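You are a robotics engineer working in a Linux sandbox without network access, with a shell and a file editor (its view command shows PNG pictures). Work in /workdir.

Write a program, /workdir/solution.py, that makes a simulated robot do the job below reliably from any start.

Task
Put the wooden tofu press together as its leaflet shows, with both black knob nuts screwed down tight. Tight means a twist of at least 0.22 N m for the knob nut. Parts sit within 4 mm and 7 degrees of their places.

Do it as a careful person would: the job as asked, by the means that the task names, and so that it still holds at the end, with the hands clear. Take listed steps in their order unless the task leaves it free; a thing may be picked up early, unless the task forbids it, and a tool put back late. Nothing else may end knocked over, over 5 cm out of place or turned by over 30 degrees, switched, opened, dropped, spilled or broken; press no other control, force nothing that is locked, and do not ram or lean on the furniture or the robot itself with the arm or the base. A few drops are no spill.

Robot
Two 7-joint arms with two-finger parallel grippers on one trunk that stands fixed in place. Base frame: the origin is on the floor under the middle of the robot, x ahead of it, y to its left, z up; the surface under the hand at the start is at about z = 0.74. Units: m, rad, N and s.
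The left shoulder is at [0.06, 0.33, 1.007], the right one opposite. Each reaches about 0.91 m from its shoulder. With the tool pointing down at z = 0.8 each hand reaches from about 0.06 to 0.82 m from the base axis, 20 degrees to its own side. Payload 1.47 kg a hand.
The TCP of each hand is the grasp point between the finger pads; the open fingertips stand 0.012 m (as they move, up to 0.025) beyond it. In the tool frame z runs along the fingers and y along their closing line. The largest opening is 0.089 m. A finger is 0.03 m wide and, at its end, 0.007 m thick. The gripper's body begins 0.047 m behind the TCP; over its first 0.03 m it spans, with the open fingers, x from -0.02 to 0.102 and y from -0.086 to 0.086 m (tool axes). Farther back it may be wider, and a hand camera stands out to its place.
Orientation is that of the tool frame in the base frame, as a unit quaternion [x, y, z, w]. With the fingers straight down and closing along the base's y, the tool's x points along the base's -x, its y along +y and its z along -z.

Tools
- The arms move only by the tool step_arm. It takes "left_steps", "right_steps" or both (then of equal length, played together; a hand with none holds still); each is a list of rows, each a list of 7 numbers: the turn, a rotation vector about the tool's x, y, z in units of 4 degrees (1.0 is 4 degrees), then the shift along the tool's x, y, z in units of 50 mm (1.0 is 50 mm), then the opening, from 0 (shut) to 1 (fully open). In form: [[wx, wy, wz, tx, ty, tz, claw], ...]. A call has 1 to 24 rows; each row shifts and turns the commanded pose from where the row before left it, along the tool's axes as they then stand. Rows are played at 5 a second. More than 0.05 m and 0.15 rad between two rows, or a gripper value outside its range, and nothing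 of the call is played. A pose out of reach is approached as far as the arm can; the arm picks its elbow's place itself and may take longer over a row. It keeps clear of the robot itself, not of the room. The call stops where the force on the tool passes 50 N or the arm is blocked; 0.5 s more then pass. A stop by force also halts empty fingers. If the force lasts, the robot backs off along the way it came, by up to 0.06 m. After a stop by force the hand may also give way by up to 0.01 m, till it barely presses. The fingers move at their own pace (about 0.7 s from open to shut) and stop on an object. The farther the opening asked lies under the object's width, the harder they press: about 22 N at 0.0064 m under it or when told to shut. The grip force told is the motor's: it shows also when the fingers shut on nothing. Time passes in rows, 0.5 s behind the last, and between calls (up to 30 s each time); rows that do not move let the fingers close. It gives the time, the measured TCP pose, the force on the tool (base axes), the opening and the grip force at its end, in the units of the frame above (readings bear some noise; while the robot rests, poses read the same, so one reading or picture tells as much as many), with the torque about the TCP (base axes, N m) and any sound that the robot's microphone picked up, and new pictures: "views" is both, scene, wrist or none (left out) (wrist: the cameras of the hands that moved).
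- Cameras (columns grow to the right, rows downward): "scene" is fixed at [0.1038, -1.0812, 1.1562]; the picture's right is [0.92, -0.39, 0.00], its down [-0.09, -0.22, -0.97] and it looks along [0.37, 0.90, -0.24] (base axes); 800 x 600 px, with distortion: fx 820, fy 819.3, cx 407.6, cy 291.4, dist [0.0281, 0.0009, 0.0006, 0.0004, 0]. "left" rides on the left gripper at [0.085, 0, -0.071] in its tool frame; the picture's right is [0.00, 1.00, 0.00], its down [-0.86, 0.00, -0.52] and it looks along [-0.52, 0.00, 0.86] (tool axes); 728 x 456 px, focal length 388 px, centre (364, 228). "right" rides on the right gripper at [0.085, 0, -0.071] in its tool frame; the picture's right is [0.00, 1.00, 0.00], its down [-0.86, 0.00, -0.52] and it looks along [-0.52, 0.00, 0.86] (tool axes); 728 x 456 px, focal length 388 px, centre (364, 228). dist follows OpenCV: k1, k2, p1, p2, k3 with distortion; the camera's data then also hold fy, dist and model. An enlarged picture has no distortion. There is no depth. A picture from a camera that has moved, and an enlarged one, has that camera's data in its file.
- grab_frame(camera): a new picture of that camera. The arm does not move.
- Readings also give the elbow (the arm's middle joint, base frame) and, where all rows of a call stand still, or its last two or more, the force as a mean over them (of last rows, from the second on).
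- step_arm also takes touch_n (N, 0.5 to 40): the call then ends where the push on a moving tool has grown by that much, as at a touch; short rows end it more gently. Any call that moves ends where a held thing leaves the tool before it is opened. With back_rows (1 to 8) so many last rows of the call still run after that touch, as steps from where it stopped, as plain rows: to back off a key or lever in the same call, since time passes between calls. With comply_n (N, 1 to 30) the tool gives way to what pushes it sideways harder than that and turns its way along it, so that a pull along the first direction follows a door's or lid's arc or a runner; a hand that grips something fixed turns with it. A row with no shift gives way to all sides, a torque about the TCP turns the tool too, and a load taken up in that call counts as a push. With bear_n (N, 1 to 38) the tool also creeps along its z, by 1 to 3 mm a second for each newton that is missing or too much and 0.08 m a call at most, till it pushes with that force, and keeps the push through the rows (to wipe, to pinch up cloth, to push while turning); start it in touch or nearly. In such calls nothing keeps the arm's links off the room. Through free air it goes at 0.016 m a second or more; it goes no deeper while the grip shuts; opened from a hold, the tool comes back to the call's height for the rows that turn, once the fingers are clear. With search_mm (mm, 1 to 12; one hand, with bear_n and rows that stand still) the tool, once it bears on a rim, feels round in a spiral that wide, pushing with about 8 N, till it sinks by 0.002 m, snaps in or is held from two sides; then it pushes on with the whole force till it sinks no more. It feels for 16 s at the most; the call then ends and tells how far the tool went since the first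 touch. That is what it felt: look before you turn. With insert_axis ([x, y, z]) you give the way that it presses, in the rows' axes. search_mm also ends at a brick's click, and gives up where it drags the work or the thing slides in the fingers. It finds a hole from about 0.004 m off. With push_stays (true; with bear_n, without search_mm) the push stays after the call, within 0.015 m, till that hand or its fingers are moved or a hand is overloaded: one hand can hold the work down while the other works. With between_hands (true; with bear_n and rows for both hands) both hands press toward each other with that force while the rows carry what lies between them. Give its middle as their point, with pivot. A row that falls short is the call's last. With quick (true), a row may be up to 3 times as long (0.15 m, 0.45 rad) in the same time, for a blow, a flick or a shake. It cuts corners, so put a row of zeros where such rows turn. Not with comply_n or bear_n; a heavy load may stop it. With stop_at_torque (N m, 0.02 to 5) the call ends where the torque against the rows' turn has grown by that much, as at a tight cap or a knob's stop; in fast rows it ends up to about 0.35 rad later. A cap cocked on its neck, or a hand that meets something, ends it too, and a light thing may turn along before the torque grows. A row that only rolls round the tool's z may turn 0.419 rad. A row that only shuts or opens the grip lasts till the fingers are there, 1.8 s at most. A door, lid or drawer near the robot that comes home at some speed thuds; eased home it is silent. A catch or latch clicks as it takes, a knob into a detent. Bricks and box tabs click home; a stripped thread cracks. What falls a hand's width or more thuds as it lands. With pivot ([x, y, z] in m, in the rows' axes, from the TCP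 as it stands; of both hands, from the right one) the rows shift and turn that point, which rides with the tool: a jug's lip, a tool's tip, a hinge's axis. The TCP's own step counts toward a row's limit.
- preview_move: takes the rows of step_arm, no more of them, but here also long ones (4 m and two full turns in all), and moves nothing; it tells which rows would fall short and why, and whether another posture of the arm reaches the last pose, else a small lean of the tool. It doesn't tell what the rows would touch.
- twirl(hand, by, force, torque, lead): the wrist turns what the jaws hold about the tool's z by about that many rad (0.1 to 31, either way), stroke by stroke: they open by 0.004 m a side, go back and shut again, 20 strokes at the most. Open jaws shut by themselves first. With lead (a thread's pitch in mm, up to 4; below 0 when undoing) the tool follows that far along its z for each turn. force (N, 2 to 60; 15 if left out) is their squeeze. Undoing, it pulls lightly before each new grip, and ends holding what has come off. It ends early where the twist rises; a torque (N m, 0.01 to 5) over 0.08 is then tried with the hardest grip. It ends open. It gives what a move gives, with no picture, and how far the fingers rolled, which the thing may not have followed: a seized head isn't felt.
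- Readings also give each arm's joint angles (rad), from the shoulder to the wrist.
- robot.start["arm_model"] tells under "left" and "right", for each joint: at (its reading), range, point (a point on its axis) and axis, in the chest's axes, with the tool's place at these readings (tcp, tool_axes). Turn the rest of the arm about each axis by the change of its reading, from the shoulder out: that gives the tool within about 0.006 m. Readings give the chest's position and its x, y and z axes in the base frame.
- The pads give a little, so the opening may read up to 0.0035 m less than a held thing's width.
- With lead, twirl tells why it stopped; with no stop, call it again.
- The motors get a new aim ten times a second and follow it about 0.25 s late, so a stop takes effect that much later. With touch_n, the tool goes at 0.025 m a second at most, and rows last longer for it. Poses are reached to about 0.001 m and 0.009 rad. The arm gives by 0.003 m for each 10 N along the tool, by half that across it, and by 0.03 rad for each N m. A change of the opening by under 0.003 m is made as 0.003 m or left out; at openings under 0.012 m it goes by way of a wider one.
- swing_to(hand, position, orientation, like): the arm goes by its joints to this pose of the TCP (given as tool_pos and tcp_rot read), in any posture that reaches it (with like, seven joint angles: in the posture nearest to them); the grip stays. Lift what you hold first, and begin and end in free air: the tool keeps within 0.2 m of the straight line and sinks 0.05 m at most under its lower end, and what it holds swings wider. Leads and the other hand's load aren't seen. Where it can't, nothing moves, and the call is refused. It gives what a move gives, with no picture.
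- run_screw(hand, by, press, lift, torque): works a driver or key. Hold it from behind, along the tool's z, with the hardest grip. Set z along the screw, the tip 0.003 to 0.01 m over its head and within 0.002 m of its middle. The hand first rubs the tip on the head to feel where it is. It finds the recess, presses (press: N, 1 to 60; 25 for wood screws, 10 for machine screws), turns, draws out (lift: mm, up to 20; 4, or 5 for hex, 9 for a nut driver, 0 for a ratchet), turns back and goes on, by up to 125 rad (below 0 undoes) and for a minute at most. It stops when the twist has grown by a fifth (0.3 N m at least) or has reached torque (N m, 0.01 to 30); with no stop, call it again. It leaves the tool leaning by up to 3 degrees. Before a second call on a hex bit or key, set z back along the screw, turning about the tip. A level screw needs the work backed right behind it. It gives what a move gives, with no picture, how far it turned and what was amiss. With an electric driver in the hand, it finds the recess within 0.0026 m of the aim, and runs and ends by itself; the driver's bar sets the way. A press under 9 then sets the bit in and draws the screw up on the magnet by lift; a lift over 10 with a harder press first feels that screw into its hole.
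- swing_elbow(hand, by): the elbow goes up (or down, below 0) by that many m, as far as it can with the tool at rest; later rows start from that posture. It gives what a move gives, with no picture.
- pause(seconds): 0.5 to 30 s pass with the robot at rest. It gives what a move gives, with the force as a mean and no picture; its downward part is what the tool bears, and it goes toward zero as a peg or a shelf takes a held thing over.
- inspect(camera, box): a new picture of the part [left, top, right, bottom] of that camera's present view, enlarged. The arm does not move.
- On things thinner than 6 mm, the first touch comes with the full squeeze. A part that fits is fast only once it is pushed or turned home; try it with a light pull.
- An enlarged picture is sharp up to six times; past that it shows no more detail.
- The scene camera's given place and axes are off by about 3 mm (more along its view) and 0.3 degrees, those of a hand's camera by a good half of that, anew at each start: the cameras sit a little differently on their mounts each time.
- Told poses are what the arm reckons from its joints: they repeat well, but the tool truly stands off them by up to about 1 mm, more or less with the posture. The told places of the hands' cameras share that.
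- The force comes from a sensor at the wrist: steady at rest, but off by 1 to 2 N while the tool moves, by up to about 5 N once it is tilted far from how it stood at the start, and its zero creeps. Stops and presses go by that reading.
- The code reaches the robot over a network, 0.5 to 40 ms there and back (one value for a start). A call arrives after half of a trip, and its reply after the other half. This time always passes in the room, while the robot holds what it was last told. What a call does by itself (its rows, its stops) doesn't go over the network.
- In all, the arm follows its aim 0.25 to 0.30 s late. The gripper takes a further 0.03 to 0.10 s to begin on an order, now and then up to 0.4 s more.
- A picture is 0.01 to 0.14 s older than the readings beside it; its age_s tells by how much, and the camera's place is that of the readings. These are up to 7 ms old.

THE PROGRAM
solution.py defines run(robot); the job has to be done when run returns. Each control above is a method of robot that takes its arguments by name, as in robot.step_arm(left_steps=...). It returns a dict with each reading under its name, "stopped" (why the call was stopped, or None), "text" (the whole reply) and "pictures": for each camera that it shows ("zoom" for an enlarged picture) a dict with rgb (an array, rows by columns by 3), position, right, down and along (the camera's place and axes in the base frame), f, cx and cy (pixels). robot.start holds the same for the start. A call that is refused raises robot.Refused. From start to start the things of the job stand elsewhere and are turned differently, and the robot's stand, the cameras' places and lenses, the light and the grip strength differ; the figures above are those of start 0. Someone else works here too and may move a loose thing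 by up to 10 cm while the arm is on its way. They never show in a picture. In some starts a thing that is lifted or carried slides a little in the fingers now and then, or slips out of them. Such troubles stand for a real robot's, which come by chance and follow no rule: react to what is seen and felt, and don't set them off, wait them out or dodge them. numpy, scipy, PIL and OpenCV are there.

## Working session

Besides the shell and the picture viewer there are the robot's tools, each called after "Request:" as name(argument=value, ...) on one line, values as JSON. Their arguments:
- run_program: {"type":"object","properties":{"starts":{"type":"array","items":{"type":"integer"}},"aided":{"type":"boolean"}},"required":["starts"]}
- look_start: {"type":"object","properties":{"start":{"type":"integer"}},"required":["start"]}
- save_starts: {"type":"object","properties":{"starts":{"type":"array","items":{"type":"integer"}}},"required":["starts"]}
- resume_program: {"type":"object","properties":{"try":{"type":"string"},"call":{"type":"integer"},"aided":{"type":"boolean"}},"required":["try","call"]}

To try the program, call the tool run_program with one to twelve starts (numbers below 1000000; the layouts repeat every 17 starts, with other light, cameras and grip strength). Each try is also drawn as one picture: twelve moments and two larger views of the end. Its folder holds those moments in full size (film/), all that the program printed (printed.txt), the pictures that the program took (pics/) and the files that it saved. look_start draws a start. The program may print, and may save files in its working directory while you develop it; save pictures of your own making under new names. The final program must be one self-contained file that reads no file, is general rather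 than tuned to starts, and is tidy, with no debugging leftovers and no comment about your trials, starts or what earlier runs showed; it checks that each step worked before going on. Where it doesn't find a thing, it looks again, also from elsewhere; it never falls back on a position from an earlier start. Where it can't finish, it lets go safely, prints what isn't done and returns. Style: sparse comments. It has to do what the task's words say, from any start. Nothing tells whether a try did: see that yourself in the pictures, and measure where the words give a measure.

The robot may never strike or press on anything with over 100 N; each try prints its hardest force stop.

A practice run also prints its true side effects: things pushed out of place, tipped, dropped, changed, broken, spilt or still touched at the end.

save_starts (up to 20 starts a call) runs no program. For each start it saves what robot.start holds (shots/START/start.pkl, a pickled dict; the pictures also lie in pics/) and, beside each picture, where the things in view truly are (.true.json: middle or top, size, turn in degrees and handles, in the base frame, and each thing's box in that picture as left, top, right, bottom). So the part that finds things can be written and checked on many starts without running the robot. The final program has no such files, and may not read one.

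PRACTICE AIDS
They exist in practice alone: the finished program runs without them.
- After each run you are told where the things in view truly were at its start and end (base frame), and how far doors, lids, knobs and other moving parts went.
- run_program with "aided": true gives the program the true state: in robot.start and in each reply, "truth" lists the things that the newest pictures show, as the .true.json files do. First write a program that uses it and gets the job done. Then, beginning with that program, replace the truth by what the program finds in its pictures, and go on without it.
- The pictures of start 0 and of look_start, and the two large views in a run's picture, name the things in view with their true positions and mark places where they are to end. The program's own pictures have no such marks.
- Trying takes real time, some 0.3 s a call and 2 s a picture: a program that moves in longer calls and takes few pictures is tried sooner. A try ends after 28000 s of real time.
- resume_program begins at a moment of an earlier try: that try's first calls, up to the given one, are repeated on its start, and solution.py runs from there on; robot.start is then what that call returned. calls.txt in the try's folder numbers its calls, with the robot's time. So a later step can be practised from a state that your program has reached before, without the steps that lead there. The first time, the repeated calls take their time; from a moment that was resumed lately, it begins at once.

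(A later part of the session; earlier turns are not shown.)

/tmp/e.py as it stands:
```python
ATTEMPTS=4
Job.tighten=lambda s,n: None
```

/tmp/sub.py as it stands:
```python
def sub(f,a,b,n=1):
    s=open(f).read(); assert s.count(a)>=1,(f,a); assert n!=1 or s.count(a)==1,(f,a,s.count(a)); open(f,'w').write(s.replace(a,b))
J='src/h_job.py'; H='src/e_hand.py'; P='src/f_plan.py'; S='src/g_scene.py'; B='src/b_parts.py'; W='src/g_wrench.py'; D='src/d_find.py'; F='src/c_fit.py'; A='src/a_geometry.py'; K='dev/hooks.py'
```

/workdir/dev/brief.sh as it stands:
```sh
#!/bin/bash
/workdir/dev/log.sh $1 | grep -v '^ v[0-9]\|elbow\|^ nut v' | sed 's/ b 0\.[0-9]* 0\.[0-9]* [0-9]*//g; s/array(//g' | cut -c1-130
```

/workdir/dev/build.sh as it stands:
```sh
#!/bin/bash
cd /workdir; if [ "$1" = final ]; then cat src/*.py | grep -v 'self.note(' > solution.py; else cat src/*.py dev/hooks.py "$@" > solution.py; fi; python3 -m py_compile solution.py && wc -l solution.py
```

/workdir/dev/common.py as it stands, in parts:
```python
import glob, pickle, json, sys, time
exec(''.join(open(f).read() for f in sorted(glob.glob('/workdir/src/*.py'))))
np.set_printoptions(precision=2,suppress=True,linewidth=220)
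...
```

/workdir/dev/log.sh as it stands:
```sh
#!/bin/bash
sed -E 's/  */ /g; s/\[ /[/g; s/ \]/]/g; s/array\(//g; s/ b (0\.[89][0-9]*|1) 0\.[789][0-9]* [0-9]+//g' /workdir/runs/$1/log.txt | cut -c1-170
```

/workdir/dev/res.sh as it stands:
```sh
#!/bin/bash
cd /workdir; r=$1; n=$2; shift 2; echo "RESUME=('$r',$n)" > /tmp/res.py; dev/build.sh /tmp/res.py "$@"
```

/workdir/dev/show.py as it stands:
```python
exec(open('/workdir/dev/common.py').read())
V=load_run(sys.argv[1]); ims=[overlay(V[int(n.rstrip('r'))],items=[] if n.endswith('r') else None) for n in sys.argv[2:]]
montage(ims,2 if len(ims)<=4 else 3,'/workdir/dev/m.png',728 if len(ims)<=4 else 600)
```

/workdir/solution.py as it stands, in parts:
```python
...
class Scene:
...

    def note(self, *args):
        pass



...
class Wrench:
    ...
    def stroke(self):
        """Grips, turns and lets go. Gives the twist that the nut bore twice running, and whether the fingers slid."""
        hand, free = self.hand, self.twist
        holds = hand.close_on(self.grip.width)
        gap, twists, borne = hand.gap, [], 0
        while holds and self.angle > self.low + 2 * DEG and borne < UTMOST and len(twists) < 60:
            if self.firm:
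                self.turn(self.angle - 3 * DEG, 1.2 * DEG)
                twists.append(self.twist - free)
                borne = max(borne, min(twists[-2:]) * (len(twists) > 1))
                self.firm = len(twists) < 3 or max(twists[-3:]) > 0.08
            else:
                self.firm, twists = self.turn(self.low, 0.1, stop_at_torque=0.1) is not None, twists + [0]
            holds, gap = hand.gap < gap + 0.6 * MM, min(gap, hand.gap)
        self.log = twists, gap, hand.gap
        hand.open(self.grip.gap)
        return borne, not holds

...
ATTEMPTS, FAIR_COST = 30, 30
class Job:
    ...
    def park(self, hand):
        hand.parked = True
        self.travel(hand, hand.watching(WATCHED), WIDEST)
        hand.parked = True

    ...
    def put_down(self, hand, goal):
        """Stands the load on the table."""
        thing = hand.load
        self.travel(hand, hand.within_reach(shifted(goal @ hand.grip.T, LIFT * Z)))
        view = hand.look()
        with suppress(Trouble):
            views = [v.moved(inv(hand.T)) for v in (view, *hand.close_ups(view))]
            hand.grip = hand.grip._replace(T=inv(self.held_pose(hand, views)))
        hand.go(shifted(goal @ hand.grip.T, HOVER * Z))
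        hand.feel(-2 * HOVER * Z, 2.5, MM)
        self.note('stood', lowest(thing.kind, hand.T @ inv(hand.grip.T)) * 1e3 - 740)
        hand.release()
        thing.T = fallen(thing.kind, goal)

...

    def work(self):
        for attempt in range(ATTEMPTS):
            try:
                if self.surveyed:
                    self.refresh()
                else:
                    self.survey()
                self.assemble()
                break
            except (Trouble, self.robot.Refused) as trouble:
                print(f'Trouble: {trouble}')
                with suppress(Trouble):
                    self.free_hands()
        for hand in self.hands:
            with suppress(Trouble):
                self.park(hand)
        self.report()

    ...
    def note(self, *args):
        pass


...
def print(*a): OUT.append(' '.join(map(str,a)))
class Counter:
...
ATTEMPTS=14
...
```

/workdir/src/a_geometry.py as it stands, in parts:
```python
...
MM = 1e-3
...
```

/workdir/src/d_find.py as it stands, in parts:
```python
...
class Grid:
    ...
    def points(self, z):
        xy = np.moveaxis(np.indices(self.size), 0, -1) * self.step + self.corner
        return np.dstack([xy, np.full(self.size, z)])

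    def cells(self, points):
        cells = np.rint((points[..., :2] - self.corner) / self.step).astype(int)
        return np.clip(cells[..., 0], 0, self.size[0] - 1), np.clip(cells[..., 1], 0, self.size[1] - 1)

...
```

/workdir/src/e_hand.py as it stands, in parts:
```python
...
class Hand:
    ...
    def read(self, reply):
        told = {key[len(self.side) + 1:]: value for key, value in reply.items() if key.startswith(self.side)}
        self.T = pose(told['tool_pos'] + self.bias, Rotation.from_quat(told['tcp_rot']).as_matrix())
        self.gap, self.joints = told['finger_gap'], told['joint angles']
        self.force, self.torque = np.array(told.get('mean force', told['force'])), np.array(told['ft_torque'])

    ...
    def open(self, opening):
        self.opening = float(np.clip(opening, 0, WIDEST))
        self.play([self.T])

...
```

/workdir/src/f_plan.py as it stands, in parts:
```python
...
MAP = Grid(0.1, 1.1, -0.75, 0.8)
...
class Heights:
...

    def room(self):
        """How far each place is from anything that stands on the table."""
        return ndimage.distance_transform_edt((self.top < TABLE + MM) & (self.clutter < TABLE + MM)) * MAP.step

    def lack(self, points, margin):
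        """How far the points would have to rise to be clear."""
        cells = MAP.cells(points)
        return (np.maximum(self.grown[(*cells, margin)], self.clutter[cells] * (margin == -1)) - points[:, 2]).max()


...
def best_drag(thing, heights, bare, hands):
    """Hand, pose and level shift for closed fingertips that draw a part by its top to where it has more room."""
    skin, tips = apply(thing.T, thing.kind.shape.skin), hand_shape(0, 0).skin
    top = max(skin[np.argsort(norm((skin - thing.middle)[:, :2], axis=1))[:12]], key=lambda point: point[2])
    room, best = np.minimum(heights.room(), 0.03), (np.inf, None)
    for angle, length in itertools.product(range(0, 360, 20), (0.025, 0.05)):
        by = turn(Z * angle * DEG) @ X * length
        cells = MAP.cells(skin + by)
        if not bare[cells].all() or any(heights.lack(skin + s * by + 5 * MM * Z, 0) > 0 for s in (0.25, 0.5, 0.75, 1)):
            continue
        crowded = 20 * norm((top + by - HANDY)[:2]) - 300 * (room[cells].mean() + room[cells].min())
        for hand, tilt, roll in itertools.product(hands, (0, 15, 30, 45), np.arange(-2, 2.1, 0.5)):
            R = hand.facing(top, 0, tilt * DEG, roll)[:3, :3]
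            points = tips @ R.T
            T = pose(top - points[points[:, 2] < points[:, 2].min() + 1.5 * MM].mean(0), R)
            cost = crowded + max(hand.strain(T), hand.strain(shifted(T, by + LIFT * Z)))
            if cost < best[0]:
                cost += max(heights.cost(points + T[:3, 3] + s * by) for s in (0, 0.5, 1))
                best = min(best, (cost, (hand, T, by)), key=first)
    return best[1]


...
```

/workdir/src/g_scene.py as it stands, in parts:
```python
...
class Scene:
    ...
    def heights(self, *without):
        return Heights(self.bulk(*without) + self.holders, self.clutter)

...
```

Request:
run_program(starts=[62,63,64,65,66,67])

```text
start 62: the program ran to its end; ended at 2836 s after 1547 calls; force stops 0; side effects: tp nut0 on the floor; picture: runs/063_start62/film.png
truly, at the start (base frame, m): tofu press base middle [0.522, 0.145, 0.811], turned 97.0 degrees; ribbed drain board middle [0.424, 0.386, 0.749], turned -141.0 degrees; grooved side board middle [0.587, 0.401, 0.779], turned -102.0 degrees; end board middle [0.53, 0.362, 0.774], turned -102.0 degrees; grooved side board middle [0.634, 0.392, 0.779], turned -102.0 degrees; end board middle [0.55, 0.46, 0.774], turned -102.0 degrees; pressing lid middle [0.351, -0.063, 0.767], turned -86.0 degrees; round pressing block middle [0.648, 0.08, 0.753], turned -123.0 degrees; stop sleeve middle [0.483, -0.095, 0.79], turned 111.0 degrees; stop sleeve middle [0.506, -0.155, 0.79], turned 111.0 degrees; cross bar middle [0.339, 0.169, 0.749], turned -82.0 degrees; knob nut middle [0.342, -0.208, 0.749], turned 135.0 degrees; knob nut middle [0.719, -0.143, 0.749], turned 168.0 degrees; green peg stand middle [0.494, -0.125, 0.755], turned -69.0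 degrees; baked mooncake middle [0.427, -0.295, 0.761], turned -100.0 degrees; green drying rack middle [0.587, 0.401, 0.751], turned -102.0 degrees
truly, at the end (base frame, m): tofu press base middle [0.522, 0.146, 0.811], turned 98.0 degrees; grooved side board middle [0.487, 0.141, 0.785], turned 98.0 degrees; end board middle [0.531, 0.08, 0.79], turned -173.0 degrees; grooved side board middle [0.558, 0.15, 0.785], turned -82.0 degrees; end board middle [0.513, 0.21, 0.79], turned 7.0 degrees; pressing lid middle [0.522, 0.146, 0.804], turned -82.0 degrees; round pressing block middle [0.522, 0.145, 0.831], turned -70.0 degrees; stop sleeve middle [0.508, 0.25, 0.804], turned 178.0 degrees; stop sleeve middle [0.536, 0.042, 0.804], turned 134.0 degrees; cross bar middle [0.522, 0.146, 0.854], turned -83.0 degrees; knob nut middle [0.536, 0.041, 0.879], turned 158.0 degrees; silver divider middle [0.467, 0.685, 0.784], turned -90.0 degrees; silver divider middle [0.502, 0.685, 0.784], turned -90.0 degrees; copper divider middle [0.537, 0.685, 0.784], turned -90.0 degrees; brass stove leg middle [0.612, 0.639, 0.804], turned -90.0 degrees; red gift box left inner wall middle [0.435, -0.39, 0.741], turned to 0.0 degrees (shut 90.0, open 0.0)
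truly, parts that move: red gift box left inner wall turns from 90 (shut) to 0 (open) degrees: 0 at the start, 0 to 0 on the way, 0 at the end; red gift box left outer wall turns from 90 (shut) to 0 (open) degrees: -0 at the start, -0 to -0 on the way, -0 at the end; red gift box left wall top turns from 90 (shut) to 0 (open) degrees: 0 at the start, 0 to 0 on the way, 0 at the end
Trouble: INJECTED knob nut at [ 34.  31. 173.]
Trouble: INJECTED knob nut at [-52.  69. 169.]
Trouble: one knob nut is missing
Trouble: one knob nut is missing
Trouble: one knob nut is missing
Trouble: one knob nut is missing
Trouble: one knob nut is missing
Trouble: one knob nut is missing
Trouble: one knob nut is missing
Trouble: one knob nut is missing
Trouble: one knob nut is missing
Trouble: one knob nut is missing
Trouble: one knob nut is missing
Trouble: one knob nut is missing
Not done: 1 knob nut to put in, 2 knob nut to tighten

start 63: the program ran to its end; ended at 1611 s after 841 calls; force stops 0; side effects: none; picture: runs/063_start63/film.png
truly, at the start (base frame, m): tofu press base middle [0.647, 0.065, 0.811], turned -83.0 degrees; ribbed drain board middle [0.477, 0.359, 0.749], turned -60.0 degrees; grooved side board middle [0.676, 0.316, 0.779], turned -99.0 degrees; end board middle [0.621, 0.274, 0.774], turned -99.0 degrees; grooved side board middle [0.723, 0.308, 0.779], turned -99.0 degrees; end board middle [0.636, 0.373, 0.774], turned -99.0 degrees; pressing lid middle [0.55, -0.231, 0.767], turned -77.0 degrees; round pressing block middle [0.652, -0.307, 0.753], turned 79.0 degrees; stop sleeve middle [0.653, -0.142, 0.79], turned 109.0 degrees; stop sleeve middle [0.673, -0.202, 0.79], turned 109.0 degrees; cross bar middle [0.483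, 0.127, 0.749], turned 117.0 degrees; knob nut middle [0.749, -0.298, 0.749], turned -41.0 degrees; knob nut middle [0.433, -0.208, 0.749], turned 179.0 degrees; baked mooncake middle [0.527, -0.395, 0.761], turned -100.0 degrees; green peg stand middle [0.663, -0.172, 0.755], turned -71.0 degrees; green drying rack middle [0.676, 0.316, 0.751], turned -99.0 degrees
truly, at the end (base frame, m): tofu press base middle [0.647, 0.065, 0.811], turned -83.0 degrees; grooved side board middle [0.611, 0.062, 0.785], turned 97.0 degrees; end board middle [0.654, 0.001, 0.79], turned 6.0 degrees; grooved side board middle [0.682, 0.07, 0.785], turned -83.0 degrees; end board middle [0.639, 0.131, 0.79], turned -174.0 degrees; pressing lid middle [0.647, 0.066, 0.804], turned -84.0 degrees; round pressing block middle [0.647, 0.066, 0.831], turned -169.0 degrees; stop sleeve middle [0.635, 0.169, 0.804], turned 158.0 degrees; stop sleeve middle [0.658, -0.039, 0.804], turned 130.0 degrees; cross bar middle [0.647, 0.065, 0.854], turned 97.0 degrees; knob nut middle [0.635, 0.17, 0.879], turned -38.0 degrees; knob nut middle [0.659, -0.039, 0.879], turned 157.0 degrees; silver divider middle [0.567, 0.585, 0.784], turned -90.0 degrees; silver divider middle [0.602, 0.585, 0.784], turned -90.0 degrees; red gift box left wall top middle [0.535, -0.52, 0.741], turned to 0.0 degrees (shut 90.0, open 0.0); red gift box left outer wall middle [0.535, -0.551, 0.741], turned to -0.0 degrees (shut 90.0, open 0.0)
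truly, parts that move: red gift box left wall top turns from 90 (shut) to 0 (open) degrees: 0 at the start, 0 to 0 on the way, 0 at the end; red gift box left outer wall turns from 90 (shut) to 0 (open) degrees: -0 at the start, -0 to -0 on the way, -0 at the end
Trouble: INJECTED end board at [132.  -0. 189.]
Trouble: the cross bar sits askew in the fingers
Trouble: INJECTED knob nut at [-109.   -9.  173.]
Not done: 2 knob nut to tighten

start 64: the program ran to its end; ended at 2836 s after 1349 calls; force stops 0; side effects: none; picture: runs/063_start64/film.png
truly, at the start (base frame, m): tofu press base middle [0.596, 0.055, 0.811], turned -101.0 degrees; ribbed drain board middle [0.472, 0.346, 0.749], turned 167.0 degrees; grooved side board middle [0.65, 0.306, 0.779], turned -101.0 degrees; end board middle [0.593, 0.266, 0.774], turned -101.0 degrees; grooved side board middle [0.697, 0.296, 0.779], turned -101.0 degrees; end board middle [0.613, 0.364, 0.774], turned -101.0 degrees; pressing lid middle [0.47, -0.187, 0.767], turned -152.0 degrees; round pressing block middle [0.873, -0.106, 0.753], turned -142.0 degrees; stop sleeve middle [0.627, -0.17, 0.79], turned 98.0 degrees; stop sleeve middle [0.636, -0.234, 0.79], turned 98.0 degrees; cross bar middle [0.473, 0.07, 0.749], turned -91.0 degrees; knob nut middle [0.476, -0.095, 0.749], turned -176.0 degrees; knob nut middle [0.432, -0.341, 0.749], turned 70.0 degrees; baked mooncake middle [0.527, -0.395, 0.761], turned -100.0 degrees; cooling board middle [0.572, -0.395, 0.745], turned -90.0 degrees; green tea mooncake middle [0.617, -0.395, 0.761], turned -75.0 degrees
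truly, at the end (base frame, m): tofu press base middle [0.596, 0.054, 0.811], turned -101.0 degrees; grooved side board middle [0.56, 0.061, 0.785], turned 79.0 degrees; end board middle [0.584, -0.011, 0.79], turned -11.0 degrees; grooved side board middle [0.631, 0.047, 0.785], turned -101.0 degrees; end board middle [0.609, 0.117, 0.79], turned 169.0 degrees; pressing lid middle [0.594, 0.054, 0.804], turned 79.0 degrees; round pressing block middle [0.594, 0.054, 0.831], turned 162.0 degrees; stop sleeve middle [0.616, 0.157, 0.804], turned -53.0 degrees; stop sleeve middle [0.576, -0.049, 0.804], turned 116.0 degrees; cross bar middle [0.596, 0.054, 0.854], turned -101.0 degrees; knob nut middle [0.616, 0.157, 0.879], turned -146.0 degrees; knob nut middle [0.575, -0.049, 0.879], turned -131.0 degrees; silver divider middle [0.567, 0.585, 0.784], turned -90.0 degrees; red gift box left front ear middle [0.452, -0.557, 0.741], turned to -0.0 degrees (shut 90.0, open 0.0); silver divider middle [0.602, 0.585, 0.784], turned -90.0 degrees; red gift box front wall middle [0.451, -0.67, 0.741], turned to 0.0 degrees (shut 90.0, open 0.0)
truly, parts that move: red gift box left front ear turns from 90 (shut) to 0 (open) degrees: -0 at the start, -0 to -0 on the way, -0 at the end; red gift box front wall turns from 90 (shut) to 0 (open) degrees: 0 at the start, 0 to 0 on the way, 0 at the end; red gift box left wall top turns from 90 (shut) to 0 (open) degrees: 0 at the start, 0 to 0 on the way, 0 at the end; red gift box left inner wall turns from 90 (shut) to 0 (open) degrees: 0 at the start, 0 to 0 on the way, 0 at the end
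Trouble: INJECTED drain board at [38. 65. 81.]
Trouble: the drain board lay where neither hand could take it
Trouble: the drain board lay where neither hand could take it
Trouble: the drain board lay where neither hand could take it
Trouble: the fingers did not close on the drain board
Trouble: the drain board lay where neither hand could take it
Trouble: the drain board lay where neither hand could take it
Trouble: the drain board lay where neither hand could take it
Trouble: INJECTED sleeve at [-111.   11.  201.]
Not done: 2 knob nut to tighten

start 65: the program ran to its end; ended at 1254 s after 689 calls; force stops 0; side effects: none; picture: runs/063_start65/film.png
truly, at the start (base frame, m): tofu press base middle [0.642, -0.077, 0.811], turned -176.0 degrees; ribbed drain board middle [0.447, 0.26, 0.749], turned 97.0 degrees; grooved side board middle [0.609, 0.172, 0.779], turned -101.0 degrees; end board middle [0.552, 0.132, 0.774], turned -101.0 degrees; grooved side board middle [0.656, 0.163, 0.779], turned -101.0 degrees; end board middle [0.571, 0.231, 0.774], turned -101.0 degrees; pressing lid middle [0.474, -0.304, 0.767], turned -44.0 degrees; round pressing block middle [0.489, -0.194, 0.753], turned -69.0 degrees; stop sleeve middle [0.736, -0.211, 0.79], turned 92.0 degrees; stop sleeve middle [0.737, -0.274, 0.79], turned 92.0 degrees; cross bar middle [0.477, 0.005, 0.749], turned -89.0 degrees; knob nut middle [0.403, -0.024, 0.749], turned -13.0 degrees; knob nut middle [0.729, -0.386, 0.749], turned -118.0 degrees; green drying rack middle [0.609, 0.172, 0.751], turned -101.0 degrees; baked mooncake middle [0.527, -0.445, 0.761], turned -100.0 degrees; cooling board middle [0.572, -0.445, 0.745], turned -90.0 degrees
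truly, at the end (base frame, m): tofu press base middle [0.642, -0.076, 0.811], turned -176.0 degrees; grooved side board middle [0.639, -0.04, 0.785], turned 4.0 degrees; end board middle [0.577, -0.08, 0.79], turned -86.0 degrees; grooved side board middle [0.644, -0.112, 0.785], turned -176.0 degrees; end board middle [0.707, -0.071, 0.79], turned -86.0 degrees; pressing lid middle [0.643, -0.076, 0.804], turned 4.0 degrees; round pressing block middle [0.643, -0.076, 0.831], turned -65.0 degrees; stop sleeve middle [0.537, -0.084, 0.804], turned 97.0 degrees; stop sleeve middle [0.747, -0.068, 0.804], turned 110.0 degrees; cross bar middle [0.643, -0.076, 0.854], turned -176.0 degrees; knob nut middle [0.537, -0.084, 0.879], turned 34.0 degrees; knob nut middle [0.747, -0.069, 0.879], turned 94.0 degrees; silver divider middle [0.567, 0.535, 0.784], turned -90.0 degrees; red gift box left front ear middle [0.452, -0.607, 0.741], turned to -0.0 degrees (shut 90.0, open 0.0); silver divider middle [0.602, 0.535, 0.784], turned -90.0 degrees; baked mooncake middle [0.527, -0.445, 0.761], turned -100.0 degrees
truly, parts that move: red gift box left front ear turns from 90 (shut) to 0 (open) degrees: -0 at the start, -0 to -0 on the way, -0 at the end; red gift box left inner wall turns from 90 (shut) to 0 (open) degrees: 0 at the start, 0 to 0 on the way, 0 at the end
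Trouble: INJECTED end board at [-49.  74. 127.]
Trouble: the knob nut slipped out of the fingers
Not done: 2 knob nut to tighten

start 66: the program ran to its end; ended at 1195 s after 665 calls; force stops 0; side effects: none; picture: runs/063_start66/film.png
truly, at the start (base frame, m): tofu press base middle [0.666, 0.112, 0.811], turned -81.0 degrees; ribbed drain board middle [0.479, 0.377, 0.749], turned 89.0 degrees; grooved side board middle [0.659, 0.368, 0.779], turned -98.0 degrees; end board middle [0.605, 0.325, 0.774], turned -98.0 degrees; grooved side board middle [0.706, 0.361, 0.779], turned -98.0 degrees; end board middle [0.618, 0.424, 0.774], turned -98.0 degrees; pressing lid middle [0.545, -0.145, 0.767], turned -24.0 degrees; round pressing block middle [0.775, -0.152, 0.753], turned 12.0 degrees; stop sleeve middle [0.662, -0.102, 0.79], turned 103.0 degrees; stop sleeve middle [0.677, -0.165, 0.79], turned 103.0 degrees; cross bar middle [0.467, 0.161, 0.749], turned -90.0 degrees; knob nut middle [0.477, -0.25, 0.749], turned 145.0 degrees; knob nut middle [0.539, 0.005, 0.749], turned -74.0 degrees; baked mooncake middle [0.527, -0.345, 0.761], turned -100.0 degrees; cooling board middle [0.572, -0.345, 0.745], turned -90.0 degrees; green peg stand middle [0.67, -0.134, 0.755], turned -77.0 degrees
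truly, at the end (base frame, m): tofu press base middle [0.666, 0.112, 0.811], turned -81.0 degrees; grooved side board middle [0.63, 0.107, 0.785], turned 99.0 degrees; end board middle [0.676, 0.048, 0.79], turned 9.0 degrees; grooved side board middle [0.701, 0.118, 0.785], turned -81.0 degrees; end board middle [0.656, 0.177, 0.79], turned -171.0 degrees; pressing lid middle [0.667, 0.112, 0.804], turned 99.0 degrees; round pressing block middle [0.667, 0.112, 0.831], turned 21.0 degrees; stop sleeve middle [0.649, 0.216, 0.804], turned 54.0 degrees; stop sleeve middle [0.682, 0.009, 0.804], turned -153.0 degrees; cross bar middle [0.665, 0.113, 0.854], turned 99.0 degrees; knob nut middle [0.682, 0.008, 0.879], turned -111.0 degrees; knob nut middle [0.65, 0.216, 0.879], turned -142.0 degrees; red gift box left front ear middle [0.451, -0.507, 0.741], turned to -0.0 degrees (shut 90.0, open 0.0); silver divider middle [0.567, 0.635, 0.784], turned -90.0 degrees; red gift box front wall middle [0.451, -0.62, 0.741], turned to 0.0 degrees (shut 90.0, open 0.0); silver divider middle [0.602, 0.635, 0.784], turned -90.0 degrees
truly, parts that move: red gift box left front ear turns from 90 (shut) to 0 (open) degrees: -0 at the start, -0 to -0 on the way, -0 at the end; red gift box front wall turns from 90 (shut) to 0 (open) degrees: 0 at the start, 0 to 0 on the way, 0 at the end; red gift box left inner wall turns from 90 (shut) to 0 (open) degrees: 0 at the start, 0 to 0 on the way, 0 at the end; red gift box left outer wall turns from 90 (shut) to 0 (open) degrees: -0 at the start, -0 to -0 on the way, -0 at the end
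Trouble: INJECTED sleeve at [-128.   14.  202.]
Trouble: INJECTED cross bar at [ 11.  50. 170.]
Not done: 2 knob nut to tighten

start 67: the program ran to its end; ended at 1305 s after 699 calls; force stops 0; side effects: none; picture: runs/063_start67/film.png
truly, at the start (base frame, m): tofu press base middle [0.703, 0.044, 0.811], turned -112.0 degrees; ribbed drain board middle [0.604, 0.28, 0.749], turned 130.0 degrees; grooved side board middle [0.75, 0.303, 0.779], turned -92.0 degrees; end board middle [0.7, 0.255, 0.774], turned -92.0 degrees; grooved side board middle [0.798, 0.301, 0.779], turned -92.0 degrees; end board middle [0.704, 0.355, 0.774], turned -92.0 degrees; pressing lid middle [0.547, -0.188, 0.767], turned -4.0 degrees; round pressing block middle [0.48, 0.122, 0.753], turned 31.0 degrees; stop sleeve middle [0.697, -0.148, 0.79], turned 59.0 degrees; stop sleeve middle [0.664, -0.203, 0.79], turned 59.0 degrees; cross bar middle [0.552, 0.04, 0.749], turned -88.0 degrees; knob nut middle [0.568, -0.297, 0.749], turned -27.0 degrees; knob nut middle [0.806, -0.194, 0.749], turned -89.0 degrees; baked mooncake middle [0.577, -0.395, 0.761], turned -100.0 degrees; green tea mooncake middle [0.667, -0.395, 0.761], turned -75.0 degrees; cooling board middle [0.622, -0.395, 0.745], turned -90.0 degrees
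truly, at the end (base frame, m): tofu press base middle [0.703, 0.044, 0.811], turned -112.0 degrees; grooved side board middle [0.669, 0.057, 0.785], turned 68.0 degrees; end board middle [0.727, 0.104, 0.79], turned 158.0 degrees; grooved side board middle [0.736, 0.031, 0.785], turned -112.0 degrees; end board middle [0.679, -0.016, 0.79], turned -22.0 degrees; pressing lid middle [0.703, 0.044, 0.804], turned 69.0 degrees; round pressing block middle [0.703, 0.045, 0.831], turned 114.0 degrees; stop sleeve middle [0.743, 0.141, 0.804], turned 6.0 degrees; stop sleeve middle [0.663, -0.054, 0.804], turned 53.0 degrees; cross bar middle [0.703, 0.044, 0.854], turned 68.0 degrees; knob nut middle [0.742, 0.141, 0.879], turned -82.0 degrees; knob nut middle [0.664, -0.053, 0.879], turned -156.0 degrees; silver divider middle [0.617, 0.585, 0.784], turned -90.0 degrees; silver divider middle [0.652, 0.585, 0.784], turned -90.0 degrees; baked mooncake middle [0.577, -0.395, 0.761], turned -100.0 degrees
truly, parts that move: red gift box front wall turns from 90 (shut) to 0 (open) degrees: 0 at the start, 0 to 0 on the way, 0 at the end; red gift box left inner wall turns from 90 (shut) to 0 (open) degrees: 0 at the start, 0 to 0 on the way, 0 at the end; red gift box left wall top turns from 90 (shut) to 0 (open) degrees: 0 at the start, 0 to 0 on the way, 0 at the end
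Trouble: INJECTED sleeve at [-37. -34. 201.]
Trouble: INJECTED knob nut at [-93.  -3. 173.]
Not done: 2 knob nut to tighten
```

```bash
cd /workdir; dev/brief.sh 063_start64 | grep -v spots | head -44 | cut -c1-120
```

```text
 refined v12 sleeve 0.71 [0.46 -0.5 0.] h 0.72 h 0.88
@89
PLAN drain board [472.65 346.19 749.] 0 left cost 2.9 tilt 0 lean 0 tip [22. 0. 11.]
 refined v13 drain board 0.86 [0.47 -0.57 0.47] gap 0.0508 F28.0
Trouble: INJECTED drain board at [38. 65. 81.]
 refined v18 cross bar 0.76 [0.26 2.51 0.53]
 doubt cross bar 0.8
 refined v19 knob nut 0.8 [0.84 0.7 -0.1]
 doubt knob nut 0.8 h 0.67 h 0.88
 located v23 drain board 0.87 ([508., 107., 760.]), [0. , -0.48, -0.87]))
 located v25 drain board 0.69 ([508., 107., 761.]), [0.01, -0.49, -0.87]))
@178
PLAN drain board [507.61 106.94 760.57] aside None
Trouble: the drain board lay where neither hand could take it
 refined v30 cross bar 0.74 [-0.13 1.9 0.19]
 doubt cross bar 0.7
 refined v31 sleeve 0.81 [-0.5 -0.54 0.]
 doubt sleeve 0.8 h 0.78 h 0.87
 located v35 drain board 0.85 ([508., 107., 761.]), [-0.01, 0.48, -0.88]))
@247
PLAN drain board [507.91 107. 760.53] aside None
Trouble: the drain board lay where neither hand could take it h 0.73 h 0.84
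 located v43 drain board 0.60 ([507., 107., 761.]), [-0.01, 0.48, -0.88]))
 located v45 drain board 0.81 ([507., 107., 761.]), [0. , -0.5 , -0.87]))
@325
PLAN drain board [507.5 107.01 760.63] aside None
Trouble: the drain board lay where neither hand could take it
 refined v50 cross bar 0.73 [0.16 2.47 0.49]
 doubt cross bar 0.7
 refined v51 knob nut 0.79 [0.85 0.84 -0.36]
 doubt knob nut 0.8 h 0.7 h 0.86
 located v55 drain board 0.79 ([508., 107., 777.]), [0. , 0.25, -0.97]))
 located v57 drain board 0.77 ([513., 107., 763.]), [0.02, -0.14, -0.99]))
@411
PLAN drain board [512.91 107.02 762.51] aside left cost 16.9 tilt 8 lean 10 tip [46. 0. 7.]
 refined v58 drain board 0.64 [4.95 -2.24 0.9]
Trouble: the fingers did not close on the drain board
 refined v63 sleeve 0.81 [-0.46 -0.24 0.]
 doubt sleeve 0.8 h 0.76 h 0.89
 located v67 drain board 0.89 ([514., 104., 760.]), [0.01, 0.46, -0.89]))
@481
PLAN drain board [513.93 104.28 760.21] aside None
 drag left [511.8, 105.6, 796.1] 0.0 [-8.7, 49.2, 0.0]
```

```bash
cd /workdir; dev/brief.sh 063_start64 | grep -v 'spots\|refined\|doubt' | sed -n 26,44p | cut -c1-120; python3 dev/show.py 063_start64 33 35 67 77
```

```text
PLAN drain board [513.93 104.28 760.21] aside None
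 drag left [511.8, 105.6, 796.1] 0.0 [-8.7, 49.2, 0.0]
Trouble: the drain board lay where neither hand could take it h 0.74 h 0.82
 located v75 drain board 0.86 ([517., 120., 760.]), [-0. , -0.46, -0.89]))
@553
PLAN drain board [516.83 120.17 759.79] aside None
 drag left [514.2, 118.7, 795.7] 0.0 [-8.7, 49.2, 0.0]
Trouble: the drain board lay where neither hand could take it
 located v85 drain board 0.56 ([474., 31., 766.]), [0. , -1. , -0.05]))
 located v87 drain board 0.49 ([474., 22., 775.]), [0., -1., -0.]))
 located v90 drain board 0.45 ([460., 42., 770.]), [-0.08, 1. , -0.04]))
 located v92 drain board 0.44 ([463., 59., 766.]), [0., -1., 0.]))
 located v95 drain board 0.76 ([517., 141., 753.]), [0.01, -0.12, -0.99]))
 located v97 drain board 0.88 ([518., 141., 749.]), [-0., 0., -1.]))
 located v100 cross bar 0.91 ([469., 74., 749.]), [0., 0., 1.]))
@728
PLAN drain board [517.61 141.03 749.] aside None
 drag left [519.0, 138.6, 783.4] 15.0 [8.7, 49.2, 0.0]
Trouble: the drain board lay where neither hand could take it h 0.75 h 0.86
```

View /workdir/dev/m.png

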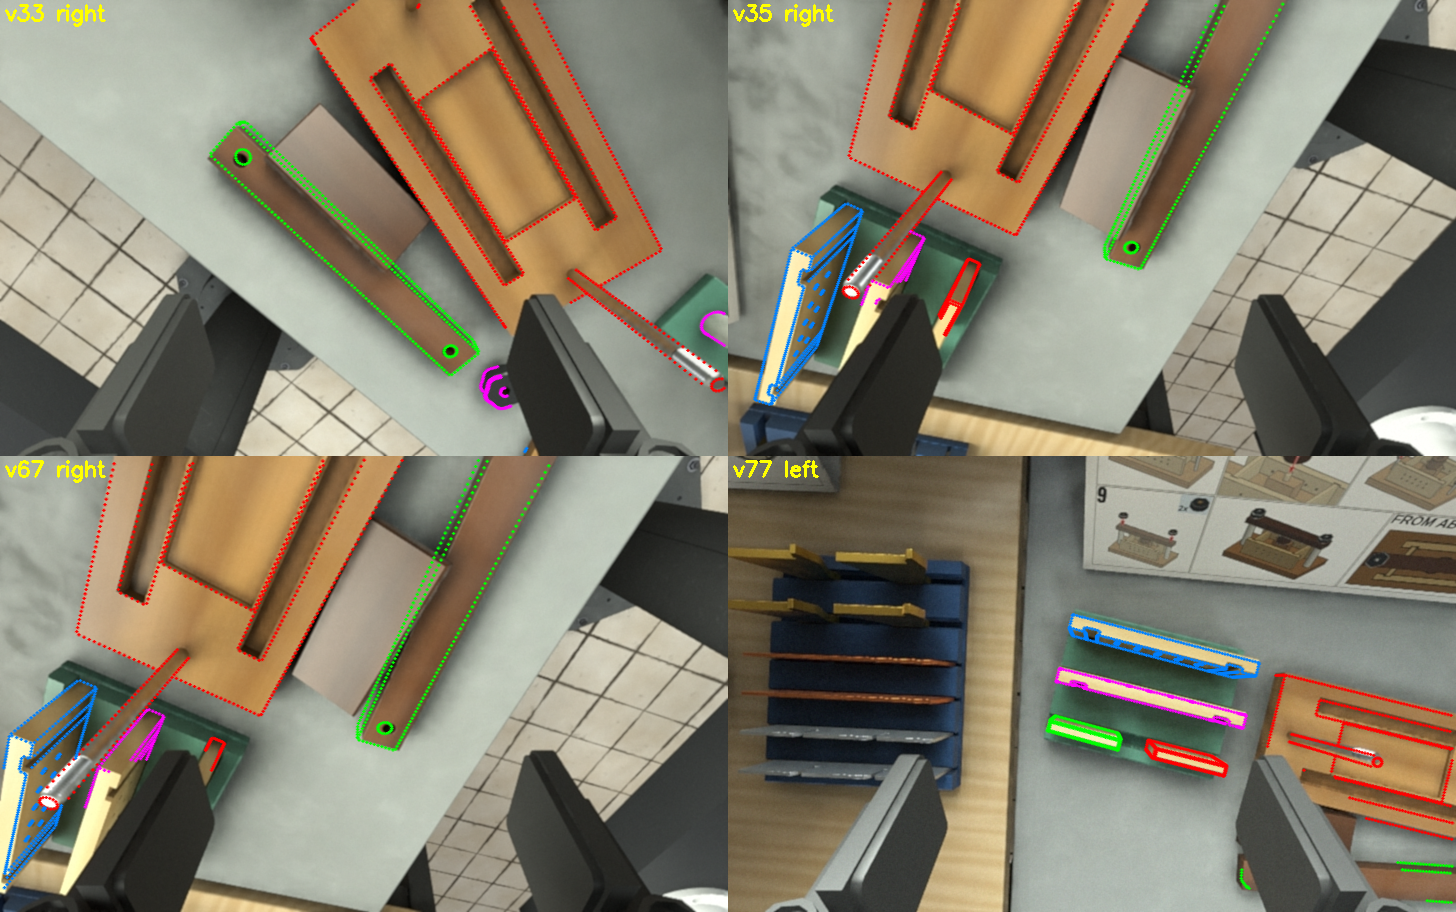

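```bash
cd /workdir; python3 - <<'E'
exec(open('/tmp/sub.py').read())
sub(P,'''        if not bare[cells].all() or any(heights.lack(skin + s * by + 5 * MM * Z, 0) > 0 for s in (0.25, 0.5, 0.75, 1)):
            continue
''','''        touching = [heights.touching(skin + s * by + 5 * MM * Z) for s in np.linspace(0, 1, 5)]
        if not bare[cells].all() or max(touching) > touching[0] + 0.01:
            continue
''')
sub(P,'''    def room(self):''','''    def touching(self, points):
        """The share of the points that something stands up against."""
        return (points[:, 2] < self.grown[(*MAP.cells(points), 0)]).mean()

    def room(self):''')
sub(P,'(0.025, 0.05)):','(0.025, 0.05, 0.08)):')
E
echo "ATTEMPTS=6
STEPS0=STEPS
Job.tighten=lambda s,n: None
_ins=Job.install
def _i(s,k):
    if k is not DRAIN: raise SystemError('enough')
    return _ins(s,k)
Job.install=_i" > /tmp/e.py; dev/res.sh 063_start64 178 /tmp/e.py
```

```text
2346 solution.py
```

Request:
resume_program(try="063_start64", call=178)

```text
start 64: the program ran to its end; ended at 879 s after 266 calls; force stops 0; side effects: none; picture: runs/064_start64/film.png
truly, at the start (base frame, m): tofu press base middle [0.596, 0.055, 0.811], turned -101.0 degrees; ribbed drain board middle [0.472, 0.346, 0.749], turned 167.0 degrees; grooved side board middle [0.65, 0.306, 0.779], turned -101.0 degrees; end board middle [0.593, 0.266, 0.774], turned -101.0 degrees; grooved side board middle [0.697, 0.296, 0.779], turned -101.0 degrees; end board middle [0.613, 0.364, 0.774], turned -101.0 degrees; pressing lid middle [0.47, -0.187, 0.767], turned -152.0 degrees; round pressing block middle [0.873, -0.106, 0.753], turned -142.0 degrees; stop sleeve middle [0.627, -0.17, 0.79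], turned 98.0 degrees; stop sleeve middle [0.636, -0.234, 0.79], turned 98.0 degrees; cross bar middle [0.473, 0.07, 0.749], turned -91.0 degrees; knob nut middle [0.476, -0.095, 0.749], turned -176.0 degrees; knob nut middle [0.432, -0.341, 0.749], turned 70.0 degrees; baked mooncake middle [0.527, -0.395, 0.761], turned -100.0 degrees; cooling board middle [0.572, -0.395, 0.745], turned -90.0 degrees; green tea mooncake middle [0.617, -0.395, 0.761], turned -75.0 degrees
truly, at the end (base frame, m): tofu press base middle [0.596, 0.055, 0.811], turned -101.0 degrees; ribbed drain board middle [0.596, 0.055, 0.768], turned 79.0 degrees; grooved side board middle [0.65, 0.306, 0.779], turned -101.0 degrees; end board middle [0.593, 0.266, 0.774], turned -101.0 degrees; grooved side board middle [0.697, 0.296, 0.779], turned -101.0 degrees; end board middle [0.613, 0.364, 0.774], turned -101.0 degrees; pressing lid middle [0.47, -0.187, 0.767], turned -152.0 degrees; round pressing block middle [0.873, -0.106, 0.753], turned -142.0 degrees; stop sleeve middle [0.627, -0.17, 0.79], turned 98.0 degrees; stop sleeve middle [0.636, -0.234, 0.79], turned 98.0 degrees; cross bar middle [0.467, 0.071, 0.749], turned -91.0 degrees; knob nut middle [0.476, -0.095, 0.749], turned -176.0 degrees; knob nut middle [0.432, -0.341, 0.749], turned 70.0 degrees; green drying rack middle [0.65, 0.306, 0.751], turned -101.0 degrees; tofu press leaflet middle [0.865, 0.159, 0.873], turned -93.0 degrees; green peg stand middle [0.631, -0.202, 0.755], turned -82.0 degrees
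truly, parts that move: red gift box left front ear turns from 90 (shut) to 0 (open) degrees: -0 at the start, -0 to -0 on the way, -0 at the end; red gift box front wall turns from 90 (shut) to 0 (open) degrees: 0 at the start, 0 to 0 on the way, 0 at the end; red gift box left wall top turns from 90 (shut) to 0 (open) degrees: 0 at the start, 0 to 0 on the way, 0 at the end
Trouble: the drain board lay where neither hand could take it
Trouble: the drain board lay where neither hand could take it
Trace SystemError: enough
```

```bash
cd /workdir; dev/brief.sh 064_start64 | grep -v 'spots\|refined\|doubt' | head -30 | cut -c1-120
```

```text
@180
PLAN drain board [507.61 106.94 760.57] aside None
 drag left [505.5, 105.2, 796.5] 0.0 [13.9, 78.8, 0.0]
Trouble: the drain board lay where neither hand could take it
 located v8 drain board 0.87 ([515., 138., 749.]), [-0., 0., -1.]))
 located v11 cross bar 0.92 ([467., 71., 749.]), [0., 0., 1.]))
@278
PLAN drain board [515.04 137.74 749.] aside None
 drag left [517.6, 135.8, 782.8] 0.0 [4.3, 24.6, 0.0]
Trouble: the drain board lay where neither hand could take it
 located v20 drain board 0.91 ([520., 160., 752.]), [0. , -0.11, -0.99]))
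@354
PLAN drain board [520.31 160.45 751.91] aside left cost 19.3 tilt 35 lean -7 tip [-42.5 0. 3.]
@381
PLAN drain board [466. 306. 795.5] aside left cost 7.4 tilt 50 lean 0 tip [23.5 0. 15.]
@408
PLAN drain board [466. 306. 749.] 0 left cost 2.9 tilt 0 lean 0 tip [22. 0. 11.]
 IN drai0 v28 0.96 n356 [0.1 -0.3 -1.6] [-0.1 0.2 0.2]
Trace SystemError: enough
ry: _run(Counter(robot))
 ~~~~^^^^^^^^^^^^^^^^
 File "solution.py", line 2206, in run
 Job(robot).work()
 ~~~~~~~~~~~~~~~^^
 File "solution.py", line 2182, in work
 self.assemble()
 ~~~~~~~~~~~~~^^
 File "solution.py", line 2151, in assemble
 self.install(scene.wanting()[0])
```

```bash
cd /workdir; python3 - <<'E'
exec(open('/tmp/sub.py').read())
sub(J,'''    def work(self):
        for attempt in range(ATTEMPTS):
''','''    def work(self):
        faults = (Trouble, self.robot.Refused)
        for _ in range(ATTEMPTS):
''')
sub(J,'''            except (Trouble, self.robot.Refused) as trouble:
                print(f'Trouble: {trouble}')
                with suppress(Trouble):
''','''            except faults as trouble:
                print(f'Trouble: {trouble}')
                with suppress(*faults):
''')
sub(J,'''            with suppress(Trouble):
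                self.park(hand)
''','''            with suppress(*faults):
                self.park(hand)
''')
E
cat > dev/final.py <<'E'
import glob,re
s='\n\n\n'.join(open(f).read().strip('\n') for f in sorted(glob.glob('/workdir/src/*.py')))+'\n'
s=s.replace('\n    def note(self, *args):\n        pass\n','')
s=''.join(l for l in s.splitlines(True) if 'self.note(' not in l and 'self.log = ' not in l)
s=re.sub(r'\n{4,}','\n\n\n',s)
open('/workdir/solution.py','w').write(s)
E
sed -i 's#cat src/\*.py | grep -v .self.note(. > solution.py#python3 dev/final.py#' dev/build.sh; dev/build.sh final; awk 'length>120{print FILENAME":"NR": "length": "$0}' solution.py; python3 -m pyflakes solution.py; python3 - <<'E'
import ast,re,collections
src=open('/workdir/solution.py').read(); t=ast.parse(src)
words=collections.Counter(re.findall(r'[A-Za-z_]\w*',src))
for n in ast.walk(t):
    if isinstance(n,(ast.FunctionDef,ast.ClassDef)) and words[n.name]<2: print('unused def',n.name)
    if isinstance(n,ast.Name) and isinstance(n.ctx,ast.Store) and words[n.id]<2: print('unused name',n.id,n.lineno)
    if isinstance(n,ast.Attribute) and isinstance(n.ctx,ast.Store) and words[n.attr]<2: print('unused attr',n.attr,n.lineno)
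    if isinstance(n,ast.FunctionDef):
        st={x.id for x in ast.walk(n) if isinstance(x,ast.Name) and isinstance(x.ctx,ast.Store)}|{a.arg for a in n.args.args}
        ld={x.id for x in ast.walk(n) if isinstance(x,ast.Name) and isinstance(x.ctx,ast.Load)}
        u=st-ld-{'_','self'}
        if u: print('unused local',n.name,u)
print(sum(l.strip().startswith('#') or '  # ' in l for l in src.splitlines()),'comments',src.count('"""')//2,'docstrings')
E
grep -n '#' solution.py | cut -c1-140
```

```text
2181 solution.py
solution.py:822: 123:         return np.dstack([counts * np.where(vote > 0, vote, np.where(hidden, 0.3, 1.5) * vote), counts]).astype(np.float32)
solution.py:1008: 122:         like = np.array([self.slew * np.arctan2(wrist[1], wrist[0]), pitch, 0, bend, 0, self.joints[5], self.spin * roll])
solution.py:1120: 121:         shifts = [s * MM for s in (0, 6, -6, 14, -14, 22, -22, 32, -32, 46, -46, 60, -60) if abs(s) * MM < room + 4 * MM]
solution.py:1517: 126:         guesses = Search(views, WORK, self.bulk()).best(kind, pose((TABLE + kind.floor) * Z), yaw_range(kind), kind.count + 3)
solution.py:1547: 121:             return max((self.fit(thing, views, T @ twin, loose, reaches=(5, 2.5, 1.2, 0.8)) for twin in kind.lookalikes),
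solution.py:1566: 130:             if apply(T, kind.middle)[0] > 0.3 and (not self.collides(thing, T) or self.seat_of(kind, T) in self.free_seats(kind)):
solution.py:1713: 121:         for hand, distance, tilt, roll in itertools.product(self.hands, (0.24, 0.3), (0, 15, 30, 45), (0, -1, 1, -2, 2)):
solution.py:1811: 125:         for thing in [thing for thing in scene.things if thing.seat is None and not thing.found and thing is not scene.base]:
solution.py:1871: 121:         """Where the load sits in the hand, by views in the tool's frame. It can only slide and turn between the pads."""
solution.py:1879: 127:             slips = itertools.product(np.arange(-2, 3) * 0.008, [0], np.arange(4) * 0.008, [0], np.arange(-11, 12) * 0.15, [0])
solution.py:1948: 121:             if kind is END or force[2] > 1.5 and allowed < 1 or sink(kind.mouth - 3.5 * MM, max(allowed, 2.5), 0.5 * MM):
solution.py:2035: 121:         """Stands a part on the table. One that can't be gripped is drawn clear, or the press round it is taken apart."""
solution.py:2037: 121:         drag = None if plan or thing.seat is not None else best_drag(thing, scene.heights(thing), scene.bare, self.hands)
solution.py:2038: 123:         built = [other for kind in STEPS for other in scene.of(kind) if other is not thing and scene.on_base(other.middle)]
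unused local refresh {'T'}
19 comments 104 docstrings
30:# ---------------------------------------------------------------- poses
117:# ---------------------------------------------------------------- shapes
219:# The parts: origin in the middle of the underside, x along the part, z up.
489:# ---------------------------------------------------------------- fitting shapes to pictures
628:# ---------------------------------------------------------------- searching the table
863:# ---------------------------------------------------------------- the arms
1057:# ---------------------------------------------------------------- planning grips and ways
1060:MARGINS = ((2, 2), (4, 3), (8, 4), (14, 5))  # mm sideways and downward
1122:        if deepest < 20 * MM:  # only a corner of the pads finds room on a thin part
1289:# ---------------------------------------------------------------- what stands where
1622:# ---------------------------------------------------------------- screwing down
1624:TIGHT, UTMOST = 0.27, 0.45  # the twist that a nut has to bear, and the most that it is given
1676:# ---------------------------------------------------------------- the job
1690:    # moving about and looking
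1831:    # taking and placing
1911:        if kind not in (SLEEVE, NUT):  # from the side, these don't stand out
1950:        if kind in (END, BAR):  # these slide the last bit by themselves: pushed, they lever a board over or jam
2089:    # screwing down
2122:    # the whole job
python3.13: No module named pyflakes
```

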